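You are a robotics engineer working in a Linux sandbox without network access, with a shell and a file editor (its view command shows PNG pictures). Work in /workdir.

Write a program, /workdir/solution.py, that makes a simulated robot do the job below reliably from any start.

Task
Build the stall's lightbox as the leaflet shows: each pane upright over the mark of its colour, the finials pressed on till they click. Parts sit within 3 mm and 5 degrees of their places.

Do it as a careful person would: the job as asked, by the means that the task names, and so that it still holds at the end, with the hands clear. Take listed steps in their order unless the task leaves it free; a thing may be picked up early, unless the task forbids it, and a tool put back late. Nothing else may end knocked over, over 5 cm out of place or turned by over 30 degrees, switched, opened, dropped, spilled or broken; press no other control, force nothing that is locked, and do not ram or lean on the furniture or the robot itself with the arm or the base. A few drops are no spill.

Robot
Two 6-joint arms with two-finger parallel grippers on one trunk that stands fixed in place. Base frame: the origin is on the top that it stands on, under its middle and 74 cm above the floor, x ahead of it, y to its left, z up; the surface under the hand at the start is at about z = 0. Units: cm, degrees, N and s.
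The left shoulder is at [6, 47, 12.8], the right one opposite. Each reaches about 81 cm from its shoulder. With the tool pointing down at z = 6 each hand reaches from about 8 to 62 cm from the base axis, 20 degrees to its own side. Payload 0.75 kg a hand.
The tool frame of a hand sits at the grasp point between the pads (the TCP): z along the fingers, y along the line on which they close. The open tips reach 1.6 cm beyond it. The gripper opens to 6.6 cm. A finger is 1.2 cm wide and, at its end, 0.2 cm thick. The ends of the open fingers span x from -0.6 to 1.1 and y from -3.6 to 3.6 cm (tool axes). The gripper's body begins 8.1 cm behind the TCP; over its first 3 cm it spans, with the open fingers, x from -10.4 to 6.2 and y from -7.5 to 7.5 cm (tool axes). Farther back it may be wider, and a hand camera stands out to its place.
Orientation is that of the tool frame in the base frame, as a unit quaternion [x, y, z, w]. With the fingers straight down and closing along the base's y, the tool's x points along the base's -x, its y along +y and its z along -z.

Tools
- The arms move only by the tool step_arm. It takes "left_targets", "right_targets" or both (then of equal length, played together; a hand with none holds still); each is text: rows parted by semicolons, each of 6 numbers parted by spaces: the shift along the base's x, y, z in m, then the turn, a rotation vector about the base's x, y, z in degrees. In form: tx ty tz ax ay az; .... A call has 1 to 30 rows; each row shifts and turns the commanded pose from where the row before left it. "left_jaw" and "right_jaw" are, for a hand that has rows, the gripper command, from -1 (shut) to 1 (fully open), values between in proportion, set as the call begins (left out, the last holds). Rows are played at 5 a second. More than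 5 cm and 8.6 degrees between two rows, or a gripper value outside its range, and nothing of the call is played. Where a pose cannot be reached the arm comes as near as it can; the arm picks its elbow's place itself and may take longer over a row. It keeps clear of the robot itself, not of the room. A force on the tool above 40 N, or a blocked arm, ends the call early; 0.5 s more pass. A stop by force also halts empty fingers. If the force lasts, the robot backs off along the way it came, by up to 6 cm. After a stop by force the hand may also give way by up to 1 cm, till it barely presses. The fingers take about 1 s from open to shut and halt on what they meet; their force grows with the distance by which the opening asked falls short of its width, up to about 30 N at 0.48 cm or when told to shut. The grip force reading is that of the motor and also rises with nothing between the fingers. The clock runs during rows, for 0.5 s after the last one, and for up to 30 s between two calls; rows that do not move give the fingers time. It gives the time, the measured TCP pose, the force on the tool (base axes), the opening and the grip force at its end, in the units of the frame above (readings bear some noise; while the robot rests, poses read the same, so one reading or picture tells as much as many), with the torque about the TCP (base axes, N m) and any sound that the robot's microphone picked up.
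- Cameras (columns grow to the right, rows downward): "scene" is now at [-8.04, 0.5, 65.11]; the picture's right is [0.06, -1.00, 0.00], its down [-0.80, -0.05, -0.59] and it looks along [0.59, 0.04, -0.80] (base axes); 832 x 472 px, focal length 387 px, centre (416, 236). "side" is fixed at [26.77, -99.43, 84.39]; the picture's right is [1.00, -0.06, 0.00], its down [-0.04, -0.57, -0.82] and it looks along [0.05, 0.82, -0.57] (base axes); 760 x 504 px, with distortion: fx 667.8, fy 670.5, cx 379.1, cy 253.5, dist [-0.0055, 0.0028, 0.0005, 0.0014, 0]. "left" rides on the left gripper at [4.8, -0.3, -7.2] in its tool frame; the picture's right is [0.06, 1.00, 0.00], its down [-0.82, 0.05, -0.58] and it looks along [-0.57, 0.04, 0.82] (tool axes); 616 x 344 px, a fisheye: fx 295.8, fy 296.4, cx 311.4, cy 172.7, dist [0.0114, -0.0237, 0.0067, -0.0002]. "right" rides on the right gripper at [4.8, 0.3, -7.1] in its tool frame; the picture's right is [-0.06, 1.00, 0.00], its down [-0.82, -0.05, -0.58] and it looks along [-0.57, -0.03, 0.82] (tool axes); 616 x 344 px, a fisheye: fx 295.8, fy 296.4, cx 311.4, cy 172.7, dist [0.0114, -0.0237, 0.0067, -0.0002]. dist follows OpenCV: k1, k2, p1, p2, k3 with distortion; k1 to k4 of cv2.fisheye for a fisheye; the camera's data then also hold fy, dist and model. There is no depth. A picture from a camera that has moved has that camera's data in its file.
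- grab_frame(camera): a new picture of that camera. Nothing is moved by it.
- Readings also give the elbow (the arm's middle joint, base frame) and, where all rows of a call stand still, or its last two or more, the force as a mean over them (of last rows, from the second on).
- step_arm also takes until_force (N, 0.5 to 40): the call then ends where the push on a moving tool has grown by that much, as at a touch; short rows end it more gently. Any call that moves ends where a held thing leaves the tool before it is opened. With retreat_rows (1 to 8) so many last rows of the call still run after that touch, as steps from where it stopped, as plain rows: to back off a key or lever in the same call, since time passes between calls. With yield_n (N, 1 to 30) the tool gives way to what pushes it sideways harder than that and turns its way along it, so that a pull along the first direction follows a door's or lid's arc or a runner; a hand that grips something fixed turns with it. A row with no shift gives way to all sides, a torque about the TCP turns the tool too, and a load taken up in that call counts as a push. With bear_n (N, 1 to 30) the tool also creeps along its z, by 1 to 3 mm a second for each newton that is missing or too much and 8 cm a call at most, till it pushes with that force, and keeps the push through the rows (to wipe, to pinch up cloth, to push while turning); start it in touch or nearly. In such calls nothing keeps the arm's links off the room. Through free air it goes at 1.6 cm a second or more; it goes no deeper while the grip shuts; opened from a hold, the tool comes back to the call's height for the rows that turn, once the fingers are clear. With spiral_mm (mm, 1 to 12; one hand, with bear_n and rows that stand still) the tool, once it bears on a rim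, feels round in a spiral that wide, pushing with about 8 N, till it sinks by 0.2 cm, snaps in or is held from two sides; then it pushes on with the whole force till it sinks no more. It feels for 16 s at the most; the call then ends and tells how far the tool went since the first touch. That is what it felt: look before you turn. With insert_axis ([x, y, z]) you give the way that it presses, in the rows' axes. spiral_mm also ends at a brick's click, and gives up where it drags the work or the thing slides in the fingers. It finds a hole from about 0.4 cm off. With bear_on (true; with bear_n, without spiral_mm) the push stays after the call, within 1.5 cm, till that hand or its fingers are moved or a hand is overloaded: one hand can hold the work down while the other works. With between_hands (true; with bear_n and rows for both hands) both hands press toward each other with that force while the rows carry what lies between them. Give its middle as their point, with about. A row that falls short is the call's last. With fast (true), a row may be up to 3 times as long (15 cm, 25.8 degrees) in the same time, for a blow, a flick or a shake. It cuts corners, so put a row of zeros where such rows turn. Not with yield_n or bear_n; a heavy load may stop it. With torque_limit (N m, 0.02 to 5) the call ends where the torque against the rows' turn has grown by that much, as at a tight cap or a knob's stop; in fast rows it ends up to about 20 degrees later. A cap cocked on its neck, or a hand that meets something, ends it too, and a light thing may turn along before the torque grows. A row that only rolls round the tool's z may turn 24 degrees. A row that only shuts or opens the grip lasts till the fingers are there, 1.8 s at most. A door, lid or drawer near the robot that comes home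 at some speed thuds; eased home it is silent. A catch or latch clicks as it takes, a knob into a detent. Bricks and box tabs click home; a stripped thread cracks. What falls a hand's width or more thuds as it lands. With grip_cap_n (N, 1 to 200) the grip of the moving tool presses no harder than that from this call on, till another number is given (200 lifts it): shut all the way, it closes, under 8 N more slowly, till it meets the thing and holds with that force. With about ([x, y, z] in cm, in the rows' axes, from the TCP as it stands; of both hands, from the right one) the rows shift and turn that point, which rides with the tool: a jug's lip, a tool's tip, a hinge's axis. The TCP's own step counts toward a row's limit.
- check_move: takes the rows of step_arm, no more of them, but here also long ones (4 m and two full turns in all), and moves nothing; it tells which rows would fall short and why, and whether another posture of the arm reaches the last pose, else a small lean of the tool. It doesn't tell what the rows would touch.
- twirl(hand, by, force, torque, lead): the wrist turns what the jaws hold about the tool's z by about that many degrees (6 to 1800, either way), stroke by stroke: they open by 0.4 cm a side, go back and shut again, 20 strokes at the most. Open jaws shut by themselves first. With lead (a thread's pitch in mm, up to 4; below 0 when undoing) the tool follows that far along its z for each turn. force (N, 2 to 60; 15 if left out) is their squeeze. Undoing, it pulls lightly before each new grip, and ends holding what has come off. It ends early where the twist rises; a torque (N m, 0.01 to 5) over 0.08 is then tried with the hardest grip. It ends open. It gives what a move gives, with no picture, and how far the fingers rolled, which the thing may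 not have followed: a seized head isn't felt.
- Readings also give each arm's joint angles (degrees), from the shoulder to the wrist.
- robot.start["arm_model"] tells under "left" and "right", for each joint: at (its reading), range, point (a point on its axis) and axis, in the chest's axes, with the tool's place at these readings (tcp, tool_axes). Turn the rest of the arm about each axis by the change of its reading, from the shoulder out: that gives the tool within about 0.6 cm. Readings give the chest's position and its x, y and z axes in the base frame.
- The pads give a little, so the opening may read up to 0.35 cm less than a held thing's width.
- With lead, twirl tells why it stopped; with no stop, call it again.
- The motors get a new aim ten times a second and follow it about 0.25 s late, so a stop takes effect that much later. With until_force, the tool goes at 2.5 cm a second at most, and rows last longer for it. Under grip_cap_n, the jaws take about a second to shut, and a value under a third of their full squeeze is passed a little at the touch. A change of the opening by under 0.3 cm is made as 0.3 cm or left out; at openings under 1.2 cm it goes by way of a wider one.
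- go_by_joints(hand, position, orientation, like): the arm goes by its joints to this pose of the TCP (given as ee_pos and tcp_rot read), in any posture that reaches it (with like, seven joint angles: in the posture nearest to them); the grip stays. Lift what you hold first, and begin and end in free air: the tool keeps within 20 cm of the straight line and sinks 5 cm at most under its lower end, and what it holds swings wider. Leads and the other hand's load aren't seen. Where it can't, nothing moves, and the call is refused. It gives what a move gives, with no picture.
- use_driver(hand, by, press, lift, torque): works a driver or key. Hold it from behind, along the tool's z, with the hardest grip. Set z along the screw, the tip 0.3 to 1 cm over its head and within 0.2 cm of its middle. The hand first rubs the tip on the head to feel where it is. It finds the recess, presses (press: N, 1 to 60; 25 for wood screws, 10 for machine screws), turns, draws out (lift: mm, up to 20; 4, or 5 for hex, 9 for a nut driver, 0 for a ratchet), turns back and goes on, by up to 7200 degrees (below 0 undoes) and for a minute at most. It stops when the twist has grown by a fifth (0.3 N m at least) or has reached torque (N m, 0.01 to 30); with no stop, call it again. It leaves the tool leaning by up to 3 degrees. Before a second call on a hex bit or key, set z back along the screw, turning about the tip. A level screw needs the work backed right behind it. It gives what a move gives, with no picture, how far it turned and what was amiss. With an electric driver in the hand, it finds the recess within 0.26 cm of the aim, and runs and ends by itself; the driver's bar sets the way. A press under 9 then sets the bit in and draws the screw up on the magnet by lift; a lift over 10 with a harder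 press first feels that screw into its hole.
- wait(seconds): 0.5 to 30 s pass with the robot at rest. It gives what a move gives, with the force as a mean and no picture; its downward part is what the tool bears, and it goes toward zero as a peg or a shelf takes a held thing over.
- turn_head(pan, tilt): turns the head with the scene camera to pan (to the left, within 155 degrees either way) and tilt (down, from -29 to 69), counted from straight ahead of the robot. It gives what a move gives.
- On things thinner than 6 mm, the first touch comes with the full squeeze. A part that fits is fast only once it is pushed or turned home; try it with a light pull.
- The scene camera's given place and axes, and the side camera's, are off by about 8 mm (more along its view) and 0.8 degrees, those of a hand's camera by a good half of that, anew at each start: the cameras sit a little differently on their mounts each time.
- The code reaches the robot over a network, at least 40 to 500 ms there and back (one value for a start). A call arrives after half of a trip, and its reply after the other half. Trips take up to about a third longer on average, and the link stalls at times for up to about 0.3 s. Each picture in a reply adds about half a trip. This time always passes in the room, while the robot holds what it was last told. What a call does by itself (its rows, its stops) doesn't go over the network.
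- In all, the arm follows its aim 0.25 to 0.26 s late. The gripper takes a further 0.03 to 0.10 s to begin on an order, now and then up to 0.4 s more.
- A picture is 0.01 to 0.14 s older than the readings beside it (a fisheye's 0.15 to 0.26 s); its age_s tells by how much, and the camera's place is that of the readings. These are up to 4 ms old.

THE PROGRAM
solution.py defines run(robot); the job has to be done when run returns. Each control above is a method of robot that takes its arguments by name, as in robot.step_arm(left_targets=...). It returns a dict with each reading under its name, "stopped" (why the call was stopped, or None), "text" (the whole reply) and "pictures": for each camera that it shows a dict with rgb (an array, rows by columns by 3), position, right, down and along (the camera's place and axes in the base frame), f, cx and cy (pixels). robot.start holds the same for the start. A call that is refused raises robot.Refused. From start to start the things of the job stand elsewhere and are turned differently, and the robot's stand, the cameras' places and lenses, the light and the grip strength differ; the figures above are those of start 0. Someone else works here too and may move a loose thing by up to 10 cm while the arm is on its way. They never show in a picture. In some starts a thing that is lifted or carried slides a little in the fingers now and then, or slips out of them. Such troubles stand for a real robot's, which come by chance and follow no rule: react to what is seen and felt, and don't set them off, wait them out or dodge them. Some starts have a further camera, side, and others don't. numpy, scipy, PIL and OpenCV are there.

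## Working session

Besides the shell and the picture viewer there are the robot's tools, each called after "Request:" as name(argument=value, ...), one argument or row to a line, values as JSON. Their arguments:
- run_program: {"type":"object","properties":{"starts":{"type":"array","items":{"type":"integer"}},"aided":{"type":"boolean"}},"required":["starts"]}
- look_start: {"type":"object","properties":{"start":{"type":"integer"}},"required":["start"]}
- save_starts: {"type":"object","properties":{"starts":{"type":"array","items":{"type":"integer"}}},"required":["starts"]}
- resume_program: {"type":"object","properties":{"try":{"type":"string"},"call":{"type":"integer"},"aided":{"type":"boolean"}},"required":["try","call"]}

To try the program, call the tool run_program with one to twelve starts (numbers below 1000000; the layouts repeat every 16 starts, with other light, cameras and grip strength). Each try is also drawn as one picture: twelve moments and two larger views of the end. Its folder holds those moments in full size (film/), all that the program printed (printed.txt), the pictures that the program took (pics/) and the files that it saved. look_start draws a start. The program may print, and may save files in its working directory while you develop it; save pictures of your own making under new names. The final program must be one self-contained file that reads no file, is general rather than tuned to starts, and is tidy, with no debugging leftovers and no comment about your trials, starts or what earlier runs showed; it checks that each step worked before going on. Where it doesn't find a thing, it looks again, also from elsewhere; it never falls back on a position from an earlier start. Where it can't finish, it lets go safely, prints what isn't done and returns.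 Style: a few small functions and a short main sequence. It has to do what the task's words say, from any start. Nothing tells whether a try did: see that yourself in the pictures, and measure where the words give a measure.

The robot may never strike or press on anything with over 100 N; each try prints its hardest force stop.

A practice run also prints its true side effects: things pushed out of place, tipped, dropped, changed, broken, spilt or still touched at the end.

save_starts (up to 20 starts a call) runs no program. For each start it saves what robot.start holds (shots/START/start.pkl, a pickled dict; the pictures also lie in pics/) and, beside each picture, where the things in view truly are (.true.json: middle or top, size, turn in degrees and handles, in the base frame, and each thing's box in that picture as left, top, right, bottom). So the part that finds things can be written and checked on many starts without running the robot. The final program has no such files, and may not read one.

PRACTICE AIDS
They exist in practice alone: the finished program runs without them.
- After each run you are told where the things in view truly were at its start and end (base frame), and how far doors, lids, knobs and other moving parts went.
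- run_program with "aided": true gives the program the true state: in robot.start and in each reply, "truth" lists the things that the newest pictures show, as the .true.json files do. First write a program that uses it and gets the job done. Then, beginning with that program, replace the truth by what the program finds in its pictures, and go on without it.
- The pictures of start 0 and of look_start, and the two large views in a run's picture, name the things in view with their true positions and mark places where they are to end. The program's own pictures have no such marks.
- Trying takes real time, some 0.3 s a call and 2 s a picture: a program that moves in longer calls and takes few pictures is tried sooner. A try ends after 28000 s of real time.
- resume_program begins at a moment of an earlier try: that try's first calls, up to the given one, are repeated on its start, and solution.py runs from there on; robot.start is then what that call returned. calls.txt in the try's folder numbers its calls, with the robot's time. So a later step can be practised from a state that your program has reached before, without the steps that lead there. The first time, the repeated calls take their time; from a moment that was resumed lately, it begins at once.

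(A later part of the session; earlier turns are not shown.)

Request:
run_program(
  starts=[97,98,100,102,103,104],
)

```text
start 97: the program ran to its end; ended at 1579 s after 742 calls; force stops 0; side effects: none; picture: runs/043_start97/film.png
truly, at the start (base frame, cm): green lightbox pane middle [46.5, -30.5, 7.1], turned -90.0 degrees; orange lightbox pane middle [35.0, -30.5, 7.1], turned -90.0 degrees; yellow lightbox pane middle [35.0, -17.0, 7.1], turned -90.0 degrees; pink lightbox pane middle [46.5, -17.0, 7.1], turned -90.0 degrees; grooved post middle [45.3, 35.0, 9.0], turned 180.0 degrees; grooved post middle [45.3, 29.0, 9.0], turned 90.0 degrees; grooved post middle [45.3, 23.0, 9.0], turned 180.0 degrees; grooved post middle [45.3, 17.0, 9.0], turned 90.0 degrees; battery candle middle [21.5, -4.8, 4.2], turned 174.0 degrees; lightbox roof middle [32.0, 42.3, 3.5], turned -176.0 degrees; brass finial middle [23.4, -17.3, 1.6], turned -8.0 degrees; brass finial middle [28.9, -11.9, 1.6], turned -13.0 degrees; brass finial middle [24.4, -22.2, 1.6], turned -72.0 degrees; brass finial middle [30.4, -29.9, 1.6], turned -19.0 degrees; lightbox plinth middle [36.8, 2.0, 2.8], turned -90.0 degrees; lightbox board middle [36.8, 2.0, 1.5], turned -90.0 degrees
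truly, at the end (base frame, cm): green lightbox pane middle [31.3, 2.0, 10.1], turned -90.0 degrees; orange lightbox pane middle [36.9, -3.4, 10.1], turned -180.0 degrees; yellow lightbox pane middle [42.4, 2.1, 10.1], turned -90.0 degrees; pink lightbox pane middle [36.8, 7.5, 10.1], turned 0.0 degrees; grooved post middle [42.3, 7.5, 10.3], turned -180.0 degrees; grooved post middle [31.3, -3.5, 10.3], turned 1.0 degrees; grooved post middle [42.3, -3.5, 10.3], turned 91.0 degrees; grooved post middle [31.3, 7.5, 10.3], turned -91.0 degrees; battery candle middle [36.8, 2.0, 7.2], turned 105.0 degrees; lightbox roof middle [36.8, 2.0, 19.2], turned -90.0 degrees; brass finial middle [42.3, 7.5, 18.6], turned 141.0 degrees; brass finial middle [31.3, -3.5, 18.6], turned -158.0 degrees; brass finial middle [42.3, -3.5, 18.6], turned -173.0 degrees; brass finial middle [31.3, 7.5, 18.6], turned 116.0 degrees; orange t-shirt middle [33.7, -50.8, 3.2], its own corners (two of the hem, then the upper outer ends) [[33.3, -42.9, 0.1], [34.1, -50.1, 0.1], [23.9, -55.7, 0.1], [41.4, -45.3, 0.1]], the middle of its top edge [31.4, -59.2, 0.5], 20% lying open
Setback: the post has shifted in the fingers.
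Setback: the left arm was stopped: out of reach.
The lightbox is built.

start 98: the program ran to its end; ended at 1451 s after 761 calls; force stops 0; side effects: none; picture: runs/043_start98/film.png
truly, at the start (base frame, cm): green lightbox pane middle [46.5, -35.5, 7.1], turned -90.0 degrees; orange lightbox pane middle [35.0, -35.5, 7.1], turned -90.0 degrees; yellow lightbox pane middle [35.0, -22.0, 7.1], turned -90.0 degrees; pink lightbox pane middle [46.5, -22.0, 7.1], turned -90.0 degrees; grooved post middle [45.3, 30.0, 9.0], turned 180.0 degrees; grooved post middle [45.3, 24.0, 9.0], turned 90.0 degrees; grooved post middle [45.3, 18.0, 9.0], turned 180.0 degrees; grooved post middle [45.3, 12.0, 9.0], turned 90.0 degrees; battery candle middle [21.0, -4.4, 4.2], turned -91.0 degrees; lightbox roof middle [31.7, 32.8, 3.5], turned 59.0 degrees; brass finial middle [24.9, 6.5, 1.6], turned 163.0 degrees; brass finial middle [41.7, -27.1, 1.6], turned 80.0 degrees; brass finial middle [29.0, -29.4, 1.6], turned -105.0 degrees; brass finial middle [24.5, -30.5, 1.6], turned 38.0 degrees; lightbox plinth middle [36.8, -3.0, 2.8], turned -90.0 degrees; lightbox board middle [36.8, -3.0, 1.5], turned -90.0 degrees
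truly, at the end (base frame, cm): green lightbox pane middle [31.3, -3.1, 10.1], turned -90.0 degrees; orange lightbox pane middle [36.9, -8.5, 10.1], turned -180.0 degrees; yellow lightbox pane middle [42.4, -3.0, 10.1], turned -90.0 degrees; pink lightbox pane middle [36.9, 2.5, 10.1], turned -179.0 degrees; grooved post middle [31.4, 2.4, 10.3], turned -89.0 degrees; grooved post middle [31.3, -8.5, 10.3], turned 0.0 degrees; grooved post middle [42.3, -8.5, 10.3], turned 91.0 degrees; grooved post middle [42.3, 2.5, 10.3], turned -180.0 degrees; battery candle middle [36.8, -2.9, 7.2], turned -27.0 degrees; lightbox roof middle [36.8, -3.0, 19.2], turned 90.0 degrees; brass finial middle [42.3, 2.5, 18.6], turned 23.0 degrees; brass finial middle [31.4, 2.4, 18.6], turned 101.0 degrees; brass finial middle [42.3, -8.4, 18.6], turned -173.0 degrees; brass finial middle [31.3, -8.5, 18.6], turned -157.0 degrees; orange t-shirt middle [33.7, -55.8, 3.2], its own corners (two of the hem, then the upper outer ends) [[33.3, -47.9, 0.1], [34.1, -55.1, 0.1], [23.9, -60.7, 0.1], [41.4, -50.3, 0.1]], the middle of its top edge [31.4, -64.2, 0.5], 20% lying open
The lightbox is built.

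start 100: the program ran to its end; ended at 1582 s after 791 calls; force stops 0; side effects: none; picture: runs/043_start100/film.png
truly, at the start (base frame, cm): green lightbox pane middle [46.5, -20.5, 7.1], turned -90.0 degrees; orange lightbox pane middle [35.0, -20.5, 7.1], turned -90.0 degrees; yellow lightbox pane middle [35.0, -7.0, 7.1], turned -90.0 degrees; pink lightbox pane middle [46.5, -7.0, 7.1], turned -90.0 degrees; grooved post middle [45.3, 45.0, 9.0], turned 180.0 degrees; grooved post middle [45.3, 39.0, 9.0], turned 90.0 degrees; grooved post middle [45.3, 33.0, 9.0], turned 180.0 degrees; grooved post middle [45.3, 27.0, 9.0], turned 90.0 degrees; battery candle middle [18.5, 10.6, 3.4], turned -64.0 degrees; lightbox roof middle [30.7, 38.8, 3.5], turned 91.0 degrees; brass finial middle [22.9, -0.8, 1.6], turned -179.0 degrees; brass finial middle [18.4, 19.8, 0.8], turned 42.0 degrees; brass finial middle [20.8, -14.7, 1.6], turned 175.0 degrees; brass finial middle [32.1, -24.4, 1.6], turned 172.0 degrees; lightbox plinth middle [36.8, 12.0, 2.8], turned -90.0 degrees; lightbox board middle [36.8, 12.0, 1.5], turned -90.0 degrees
truly, at the end (base frame, cm): green lightbox pane middle [31.3, 11.9, 10.1], turned -90.0 degrees; orange lightbox pane middle [36.8, 6.6, 10.1], turned 0.0 degrees; yellow lightbox pane middle [42.3, 12.0, 10.1], turned -90.0 degrees; pink lightbox pane middle [36.8, 17.5, 10.1], turned 0.0 degrees; grooved post middle [42.3, 17.5, 10.3], turned -180.0 degrees; grooved post middle [42.3, 6.5, 10.3], turned 91.0 degrees; grooved post middle [31.3, 6.5, 10.3], turned 0.0 degrees; grooved post middle [31.3, 17.5, 10.3], turned -90.0 degrees; battery candle middle [36.8, 12.1, 7.2], turned -23.0 degrees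; lightbox roof middle [36.8, 12.0, 19.2], turned -180.0 degrees; brass finial middle [31.3, 6.5, 18.6], turned -166.0 degrees; brass finial middle [42.3, 17.5, 18.6], turned 158.0 degrees; brass finial middle [42.3, 6.5, 18.6], turned -172.0 degrees; brass finial middle [31.3, 17.4, 18.6], turned -4.0 degrees; orange t-shirt middle [33.7, -40.8, 3.2], its own corners (two of the hem, then the upper outer ends) [[33.3, -32.9, 0.1], [34.1, -40.1, 0.1], [23.9, -45.7, 0.1], [41.4, -35.3, 0.1]], the middle of its top edge [31.4, -49.2, 0.5], 20% lying open; lightbox plinth middle [36.8, 12.0, 2.8], turned -90.0 degrees
Setback: the post has shifted in the fingers.
Setback: the left arm was stopped: stopped in row 8 (left hand): the held thing left the tool; the commanded pose is now the measured one.
The lightbox is built.

start 102: the program ran to its end; ended at 1484 s after 757 calls; force stops 0; side effects: none; picture: runs/043_start102/film.png
truly, at the start (base frame, cm): green lightbox pane middle [46.5, -25.5, 7.1], turned -90.0 degrees; orange lightbox pane middle [35.0, -25.5, 7.1], turned -90.0 degrees; yellow lightbox pane middle [35.0, -12.0, 7.1], turned -90.0 degrees; pink lightbox pane middle [46.5, -12.0, 7.1], turned -90.0 degrees; grooved post middle [45.3, 40.0, 9.0], turned -180.0 degrees; grooved post middle [45.3, 34.0, 9.0], turned 90.0 degrees; grooved post middle [45.3, 28.0, 9.0], turned -180.0 degrees; grooved post middle [45.3, 22.0, 9.0], turned 90.0 degrees; battery candle middle [23.1, 18.4, 4.2], turned -180.0 degrees; lightbox roof middle [30.8, 36.0, 3.5], turned -90.0 degrees; brass finial middle [18.9, -2.1, 0.8], turned 100.0 degrees; brass finial middle [26.0, 12.6, 1.6], turned -131.0 degrees; brass finial middle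 [31.3, -31.1, 1.6], turned 62.0 degrees; brass finial middle [21.7, -20.1, 1.6], turned 61.0 degrees; lightbox plinth middle [36.8, 7.0, 2.8], turned -90.0 degrees; lightbox board middle [36.8, 7.0, 1.5], turned -90.0 degrees
truly, at the end (base frame, cm): green lightbox pane middle [31.3, 6.9, 10.1], turned -90.0 degrees; orange lightbox pane middle [36.9, 1.5, 10.1], turned -180.0 degrees; yellow lightbox pane middle [42.3, 7.0, 10.1], turned -90.0 degrees; pink lightbox pane middle [36.9, 12.5, 10.1], turned 0.0 degrees; grooved post middle [31.3, 12.5, 10.3], turned -90.0 degrees; grooved post middle [31.3, 1.5, 10.3], turned -1.0 degrees; grooved post middle [42.3, 1.5, 10.3], turned 90.0 degrees; grooved post middle [42.3, 12.5, 10.3], turned 180.0 degrees; battery candle middle [36.8, 7.1, 7.2], turned -16.0 degrees; lightbox roof middle [36.8, 7.0, 19.2], turned 90.0 degrees; brass finial middle [31.3, 1.5, 18.6], turned -159.0 degrees; brass finial middle [42.3, 12.5, 18.6], turned 3.0 degrees; brass finial middle [31.3, 12.4, 18.6], turned 2.0 degrees; brass finial middle [42.3, 1.6, 18.6], turned -179.0 degrees; orange t-shirt middle [33.7, -45.8, 3.2], its own corners (two of the hem, then the upper outer ends) [[33.3, -37.9, 0.1], [34.1, -45.1, 0.1], [23.9, -50.7, 0.1], [41.4, -40.3, 0.1]], the middle of its top edge [31.4, -54.2, 0.5], 20% lying open
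Setback: the post has shifted in the fingers.
The lightbox is built.

start 103: the program ran to its end; ended at 1708 s after 802 calls; force stops 0; side effects: none; picture: runs/043_start103/film.png
truly, at the start (base frame, cm): green lightbox pane middle [46.5, -25.5, 7.1], turned -90.0 degrees; orange lightbox pane middle [35.0, -25.5, 7.1], turned -90.0 degrees; yellow lightbox pane middle [35.0, -12.0, 7.1], turned -90.0 degrees; pink lightbox pane middle [46.5, -12.0, 7.1], turned -90.0 degrees; grooved post middle [45.3, 40.0, 9.0], turned -180.0 degrees; grooved post middle [45.3, 34.0, 9.0], turned 90.0 degrees; grooved post middle [45.3, 28.0, 9.0], turned -180.0 degrees; grooved post middle [45.3, 22.0, 9.0], turned 90.0 degrees; battery candle middle [23.9, 5.0, 4.2], turned 152.0 degrees; lightbox roof middle [32.0, 41.8, 3.5], turned -132.0 degrees; brass finial middle [23.8, -0.5, 1.6], turned 135.0 degrees; brass finial middle [22.1, -6.5, 1.6], turned 12.0 degrees; brass finial middle [29.2, -18.6, 1.6], turned -26.0 degrees; brass finial middle [30.6, -27.4, 1.6], turned 116.0 degrees; lightbox plinth middle [36.8, 7.0, 2.8], turned -90.0 degrees; lightbox board middle [36.8, 7.0, 1.5], turned -90.0 degrees
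truly, at the end (base frame, cm): green lightbox pane middle [31.3, 7.0, 10.1], turned -90.0 degrees; orange lightbox pane middle [36.8, 1.5, 10.1], turned -180.0 degrees; yellow lightbox pane middle [42.3, 7.0, 10.1], turned -89.0 degrees; pink lightbox pane middle [36.9, 12.5, 10.1], turned 0.0 degrees; grooved post middle [42.3, 12.5, 10.3], turned -179.0 degrees; grooved post middle [31.3, 12.5, 10.3], turned -90.0 degrees; grooved post middle [31.3, 1.6, 10.3], turned -1.0 degrees; grooved post middle [42.3, 1.6, 10.3], turned 90.0 degrees; battery candle middle [36.8, 7.1, 7.2], turned 72.0 degrees; lightbox roof middle [36.8, 7.1, 19.2], turned 90.0 degrees; brass finial middle [31.3, 1.6, 18.6], turned -170.0 degrees; brass finial middle [42.3, 1.6, 18.6], turned -178.0 degrees; brass finial middle [42.3, 12.5, 18.6], turned 9.0 degrees; brass finial middle [31.3, 12.5, 18.6], turned -177.0 degrees; orange t-shirt middle [33.7, -45.8, 3.2], its own corners (two of the hem, then the upper outer ends) [[33.3, -37.9, 0.1], [34.1, -45.1, 0.1], [23.9, -50.7, 0.1], [41.4, -40.3, 0.1]], the middle of its top edge [31.4, -54.2, 0.5], 20% lying open
Setback: the candle is not where it was.
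Setback: the right arm was stopped: stopped in row 7 (right hand): the held thing left the tool; the commanded pose is now the measured one.
The lightbox is built.

start 104: the program ran to its end; ended at 1841 s after 813 calls; force stops 0; side effects: none; picture: runs/043_start104/film.png
truly, at the start (base frame, cm): green lightbox pane middle [46.5, -30.5, 7.1], turned -90.0 degrees; orange lightbox pane middle [35.0, -30.5, 7.1], turned -90.0 degrees; yellow lightbox pane middle [35.0, -17.0, 7.1], turned -90.0 degrees; pink lightbox pane middle [46.5, -17.0, 7.1], turned -90.0 degrees; grooved post middle [45.3, 35.0, 9.0], turned 180.0 degrees; grooved post middle [45.3, 29.0, 9.0], turned 90.0 degrees; grooved post middle [45.3, 23.0, 9.0], turned 180.0 degrees; grooved post middle [45.3, 17.0, 9.0], turned 90.0 degrees; battery candle middle [15.7, 11.6, 1.9], turned -88.0 degrees; lightbox roof middle [32.3, 32.8, 3.5], turned -99.0 degrees; brass finial middle [26.5, -20.2, 1.6], turned 96.0 degrees; brass finial middle [19.0, 2.4, 0.8], turned 9.0 degrees; brass finial middle [17.0, -21.5, 0.8], turned -5.0 degrees; brass finial middle [26.9, -35.2, 1.6], turned 46.0 degrees; lightbox plinth middle [36.8, 2.0, 2.8], turned -90.0 degrees; lightbox board middle [36.8, 2.0, 1.5], turned -90.0 degrees
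truly, at the end (base frame, cm): green lightbox pane middle [31.3, 1.9, 10.1], turned -90.0 degrees; orange lightbox pane middle [36.8, -3.5, 10.1], turned 180.0 degrees; yellow lightbox pane middle [42.3, 2.0, 10.1], turned -91.0 degrees; pink lightbox pane middle [36.8, 7.6, 10.1], turned 0.0 degrees; grooved post middle [42.3, 7.5, 10.3], turned -180.0 degrees; grooved post middle [31.3, 7.5, 10.3], turned -90.0 degrees; grooved post middle [31.3, -3.5, 10.3], turned 0.0 degrees; grooved post middle [42.3, -3.5, 10.3], turned 90.0 degrees; battery candle middle [36.8, 2.1, 7.2], turned 134.0 degrees; lightbox roof middle [36.8, 2.0, 19.2], turned -180.0 degrees; brass finial middle [42.2, -3.5, 18.6], turned -172.0 degrees; brass finial middle [31.3, 7.5, 18.6], turned 77.0 degrees; brass finial middle [42.3, 7.5, 18.6], turned 12.0 degrees; brass finial middle [31.3, -3.5, 18.6], turned -168.0 degrees; orange t-shirt middle [33.7, -50.8, 3.2], its own corners (two of the hem, then the upper outer ends) [[33.3, -42.9, 0.1], [34.1, -50.1, 0.1], [23.9, -55.7, 0.1], [41.4, -45.3, 0.1]], the middle of its top edge [31.4, -59.2, 0.5], 20% lying open
The lightbox is built.
```

```bash
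cd /workdir; cmp solution.py sol_043.py && echo same; ls runs | tail -8
```

```text
same
042_start4
042_start5
043_start100
043_start102
043_start103
043_start104
043_start97
043_start98
```

View /workdir/runs/043_start103/film.png

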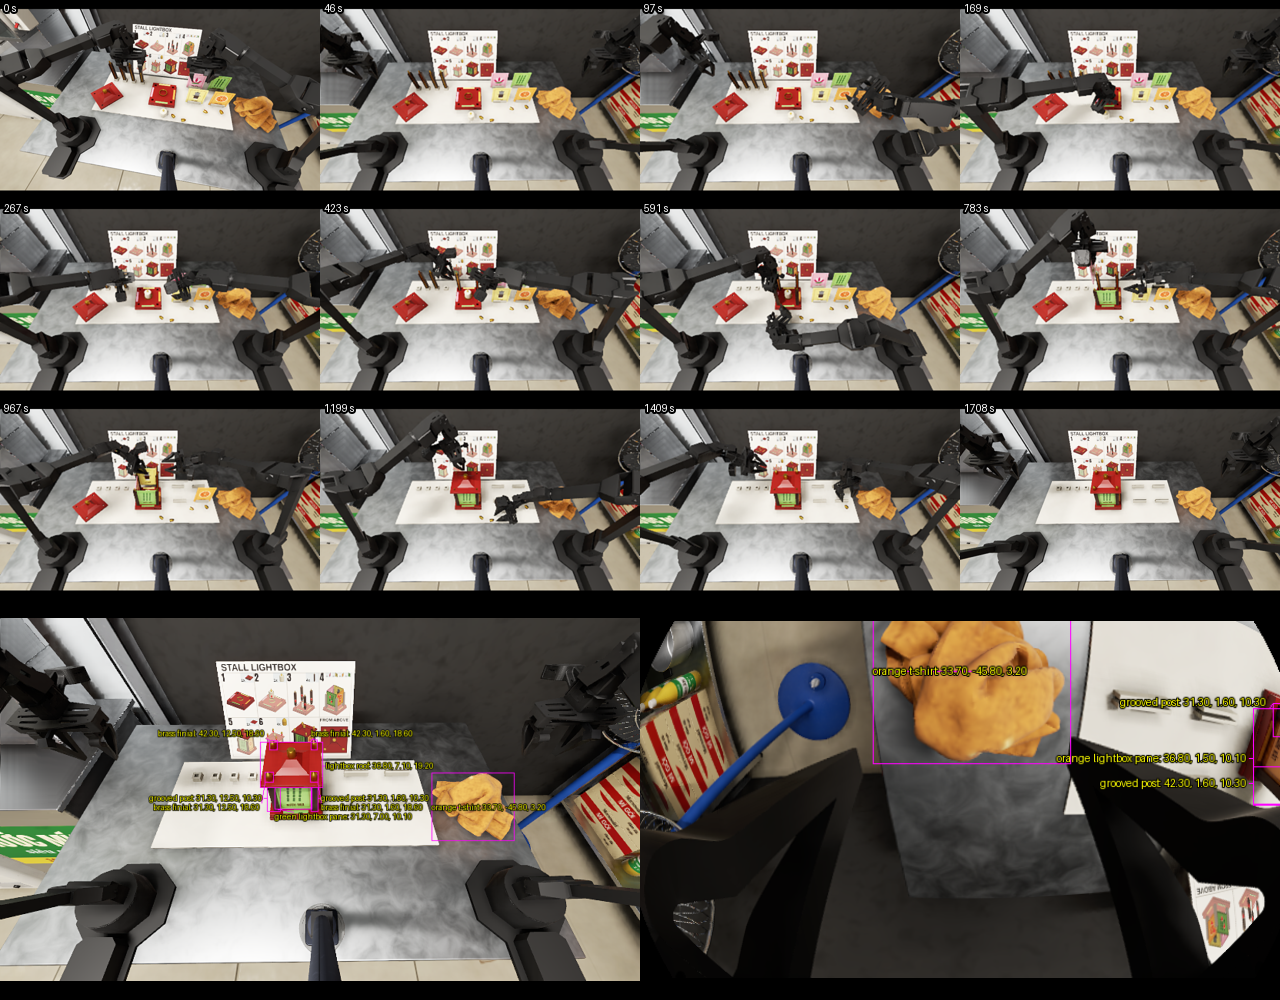

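```bash
cd /workdir; for d in runs/035_* runs/043_*; do echo "$d first=$(find $d -type f -printf '%TH:%TM\n' | sort | head -1) last=$(find $d -type f -printf '%TH:%TM\n' | sort | tail -1) $(ls $d | tr '\n' ' ')"; done; for s in 96 99 101 106 108 109; do echo "== $s"; cut -c1-170 runs/035_start$s/printed.txt | tail -8; done; for s in 100 103; do echo == $s; grep -n -i -B1 -A1 "left the tool\|thud" runs/043_start$s/calls.txt | cut -c1-220; done
```

```text
runs/035_start101 first=00:00 last=01:03 calls.txt film film.png pics printed.txt solution.py 
runs/035_start106 first=00:00 last=01:21 calls.txt film film.png pics printed.txt solution.py 
runs/035_start108 first=00:00 last=01:18 calls.txt film film.png pics printed.txt solution.py 
runs/035_start109 first=00:00 last=01:20 calls.txt film film.png pics printed.txt solution.py 
runs/035_start96 first=00:00 last=01:03 calls.txt film film.png pics printed.txt solution.py 
runs/035_start99 first=00:00 last=01:20 calls.txt film film.png pics printed.txt solution.py 
runs/043_start100 first=00:00 last=04:28 calls.txt film film.png pics printed.txt solution.py 
runs/043_start102 first=00:00 last=04:27 calls.txt film film.png pics printed.txt solution.py 
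runs/043_start103 first=00:00 last=04:30 calls.txt film film.png pics printed.txt solution.py 
runs/043_start104 first=00:00 last=04:33 calls.txt film film.png pics printed.txt solution.py 
runs/043_start97 first=00:00 last=04:29 calls.txt film film.png pics printed.txt solution.py 
runs/043_start98 first=00:00 last=04:26 calls.txt film film.png pics printed.txt solution.py 
== 96
Setback: the pink pane cannot be taken.
Setback: the pink pane cannot be taken.
Setback: the pink pane cannot be taken.
Setback: the pink pane cannot be taken.
Setback: the pink pane cannot be taken.
Setback: the pink pane cannot be taken.
Setback: the pink pane cannot be taken.
Gave up: a pane could not be put in. Not in place: 1 x roof. Not in place: 1 x pane. Not in place: 4 x finial.
== 99
Setback: the finial is not quite where it seemed to be.
The lightbox is built.
== 101
Setback: the pink pane cannot be taken.
Setback: the pink pane cannot be taken.
Setback: the pink pane cannot be taken.
Setback: the pink pane cannot be taken.
Setback: the pink pane cannot be taken.
Setback: the pink pane cannot be taken.
Setback: the pink pane cannot be taken.
Gave up: a pane could not be put in. Not in place: 1 x roof. Not in place: 1 x pane. Not in place: 4 x finial.
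== 106
Setback: the green pane has shifted in the fingers.
Setback: the left arm was stopped: stopped in row 8 (left hand): the held thing left the tool; the commanded pose is now the measured one.
Setback: the finial is not where it was.
Setback: the finial is not quite where it seemed to be.
The lightbox is built.
== 108
Setback: the finial cannot be taken.
Setback: the finial is not quite where it seemed to be.
The lightbox is built.
== 109
Setback: the yellow pane has shifted in the fingers.
Setback: the finial is not where it was.
Setback: the right arm was stopped: stopped in row 3 (right hand): the force on the tool passed its limit at 44 N (the readings are from after the stop); the commanded po
The lightbox is built.
== 100
== 103
```

```bash
cd /workdir; cmp solution.py runs/043_start104/solution.py && echo "identical to the version that was run"; grep -nE "^import|^from" solution.py; echo "-- file access / aids / leftovers:"; grep -nE "\bopen\(|imread|imwrite|pickle|np\.(load|save)|truth|TODO|debug|runs/|start [0-9]" solution.py; echo "-- prints:"; grep -n "print(" solution.py | cut -c1-120
```

```text
identical to the version that was run
7:import collections
8:import contextlib
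9:import copy
10:import functools
11:import itertools
13:import cv2
14:import numpy as np
15:from scipy.ndimage import gaussian_filter1d
16:from scipy.optimize import least_squares
17:from scipy.spatial import KDTree
18:from scipy.spatial.distance import cdist
19:from scipy.spatial.transform import Rotation
-- file access / aids / leftovers:
-- prints:
2128:    print('Setback: %s.' % trouble)
2200:        print('The lightbox is built.')
2204:        print('Gave up: %s.' % trouble, *['Not in place: %d x %s.' % (count, kind) for kind, count in todo.items()]
```

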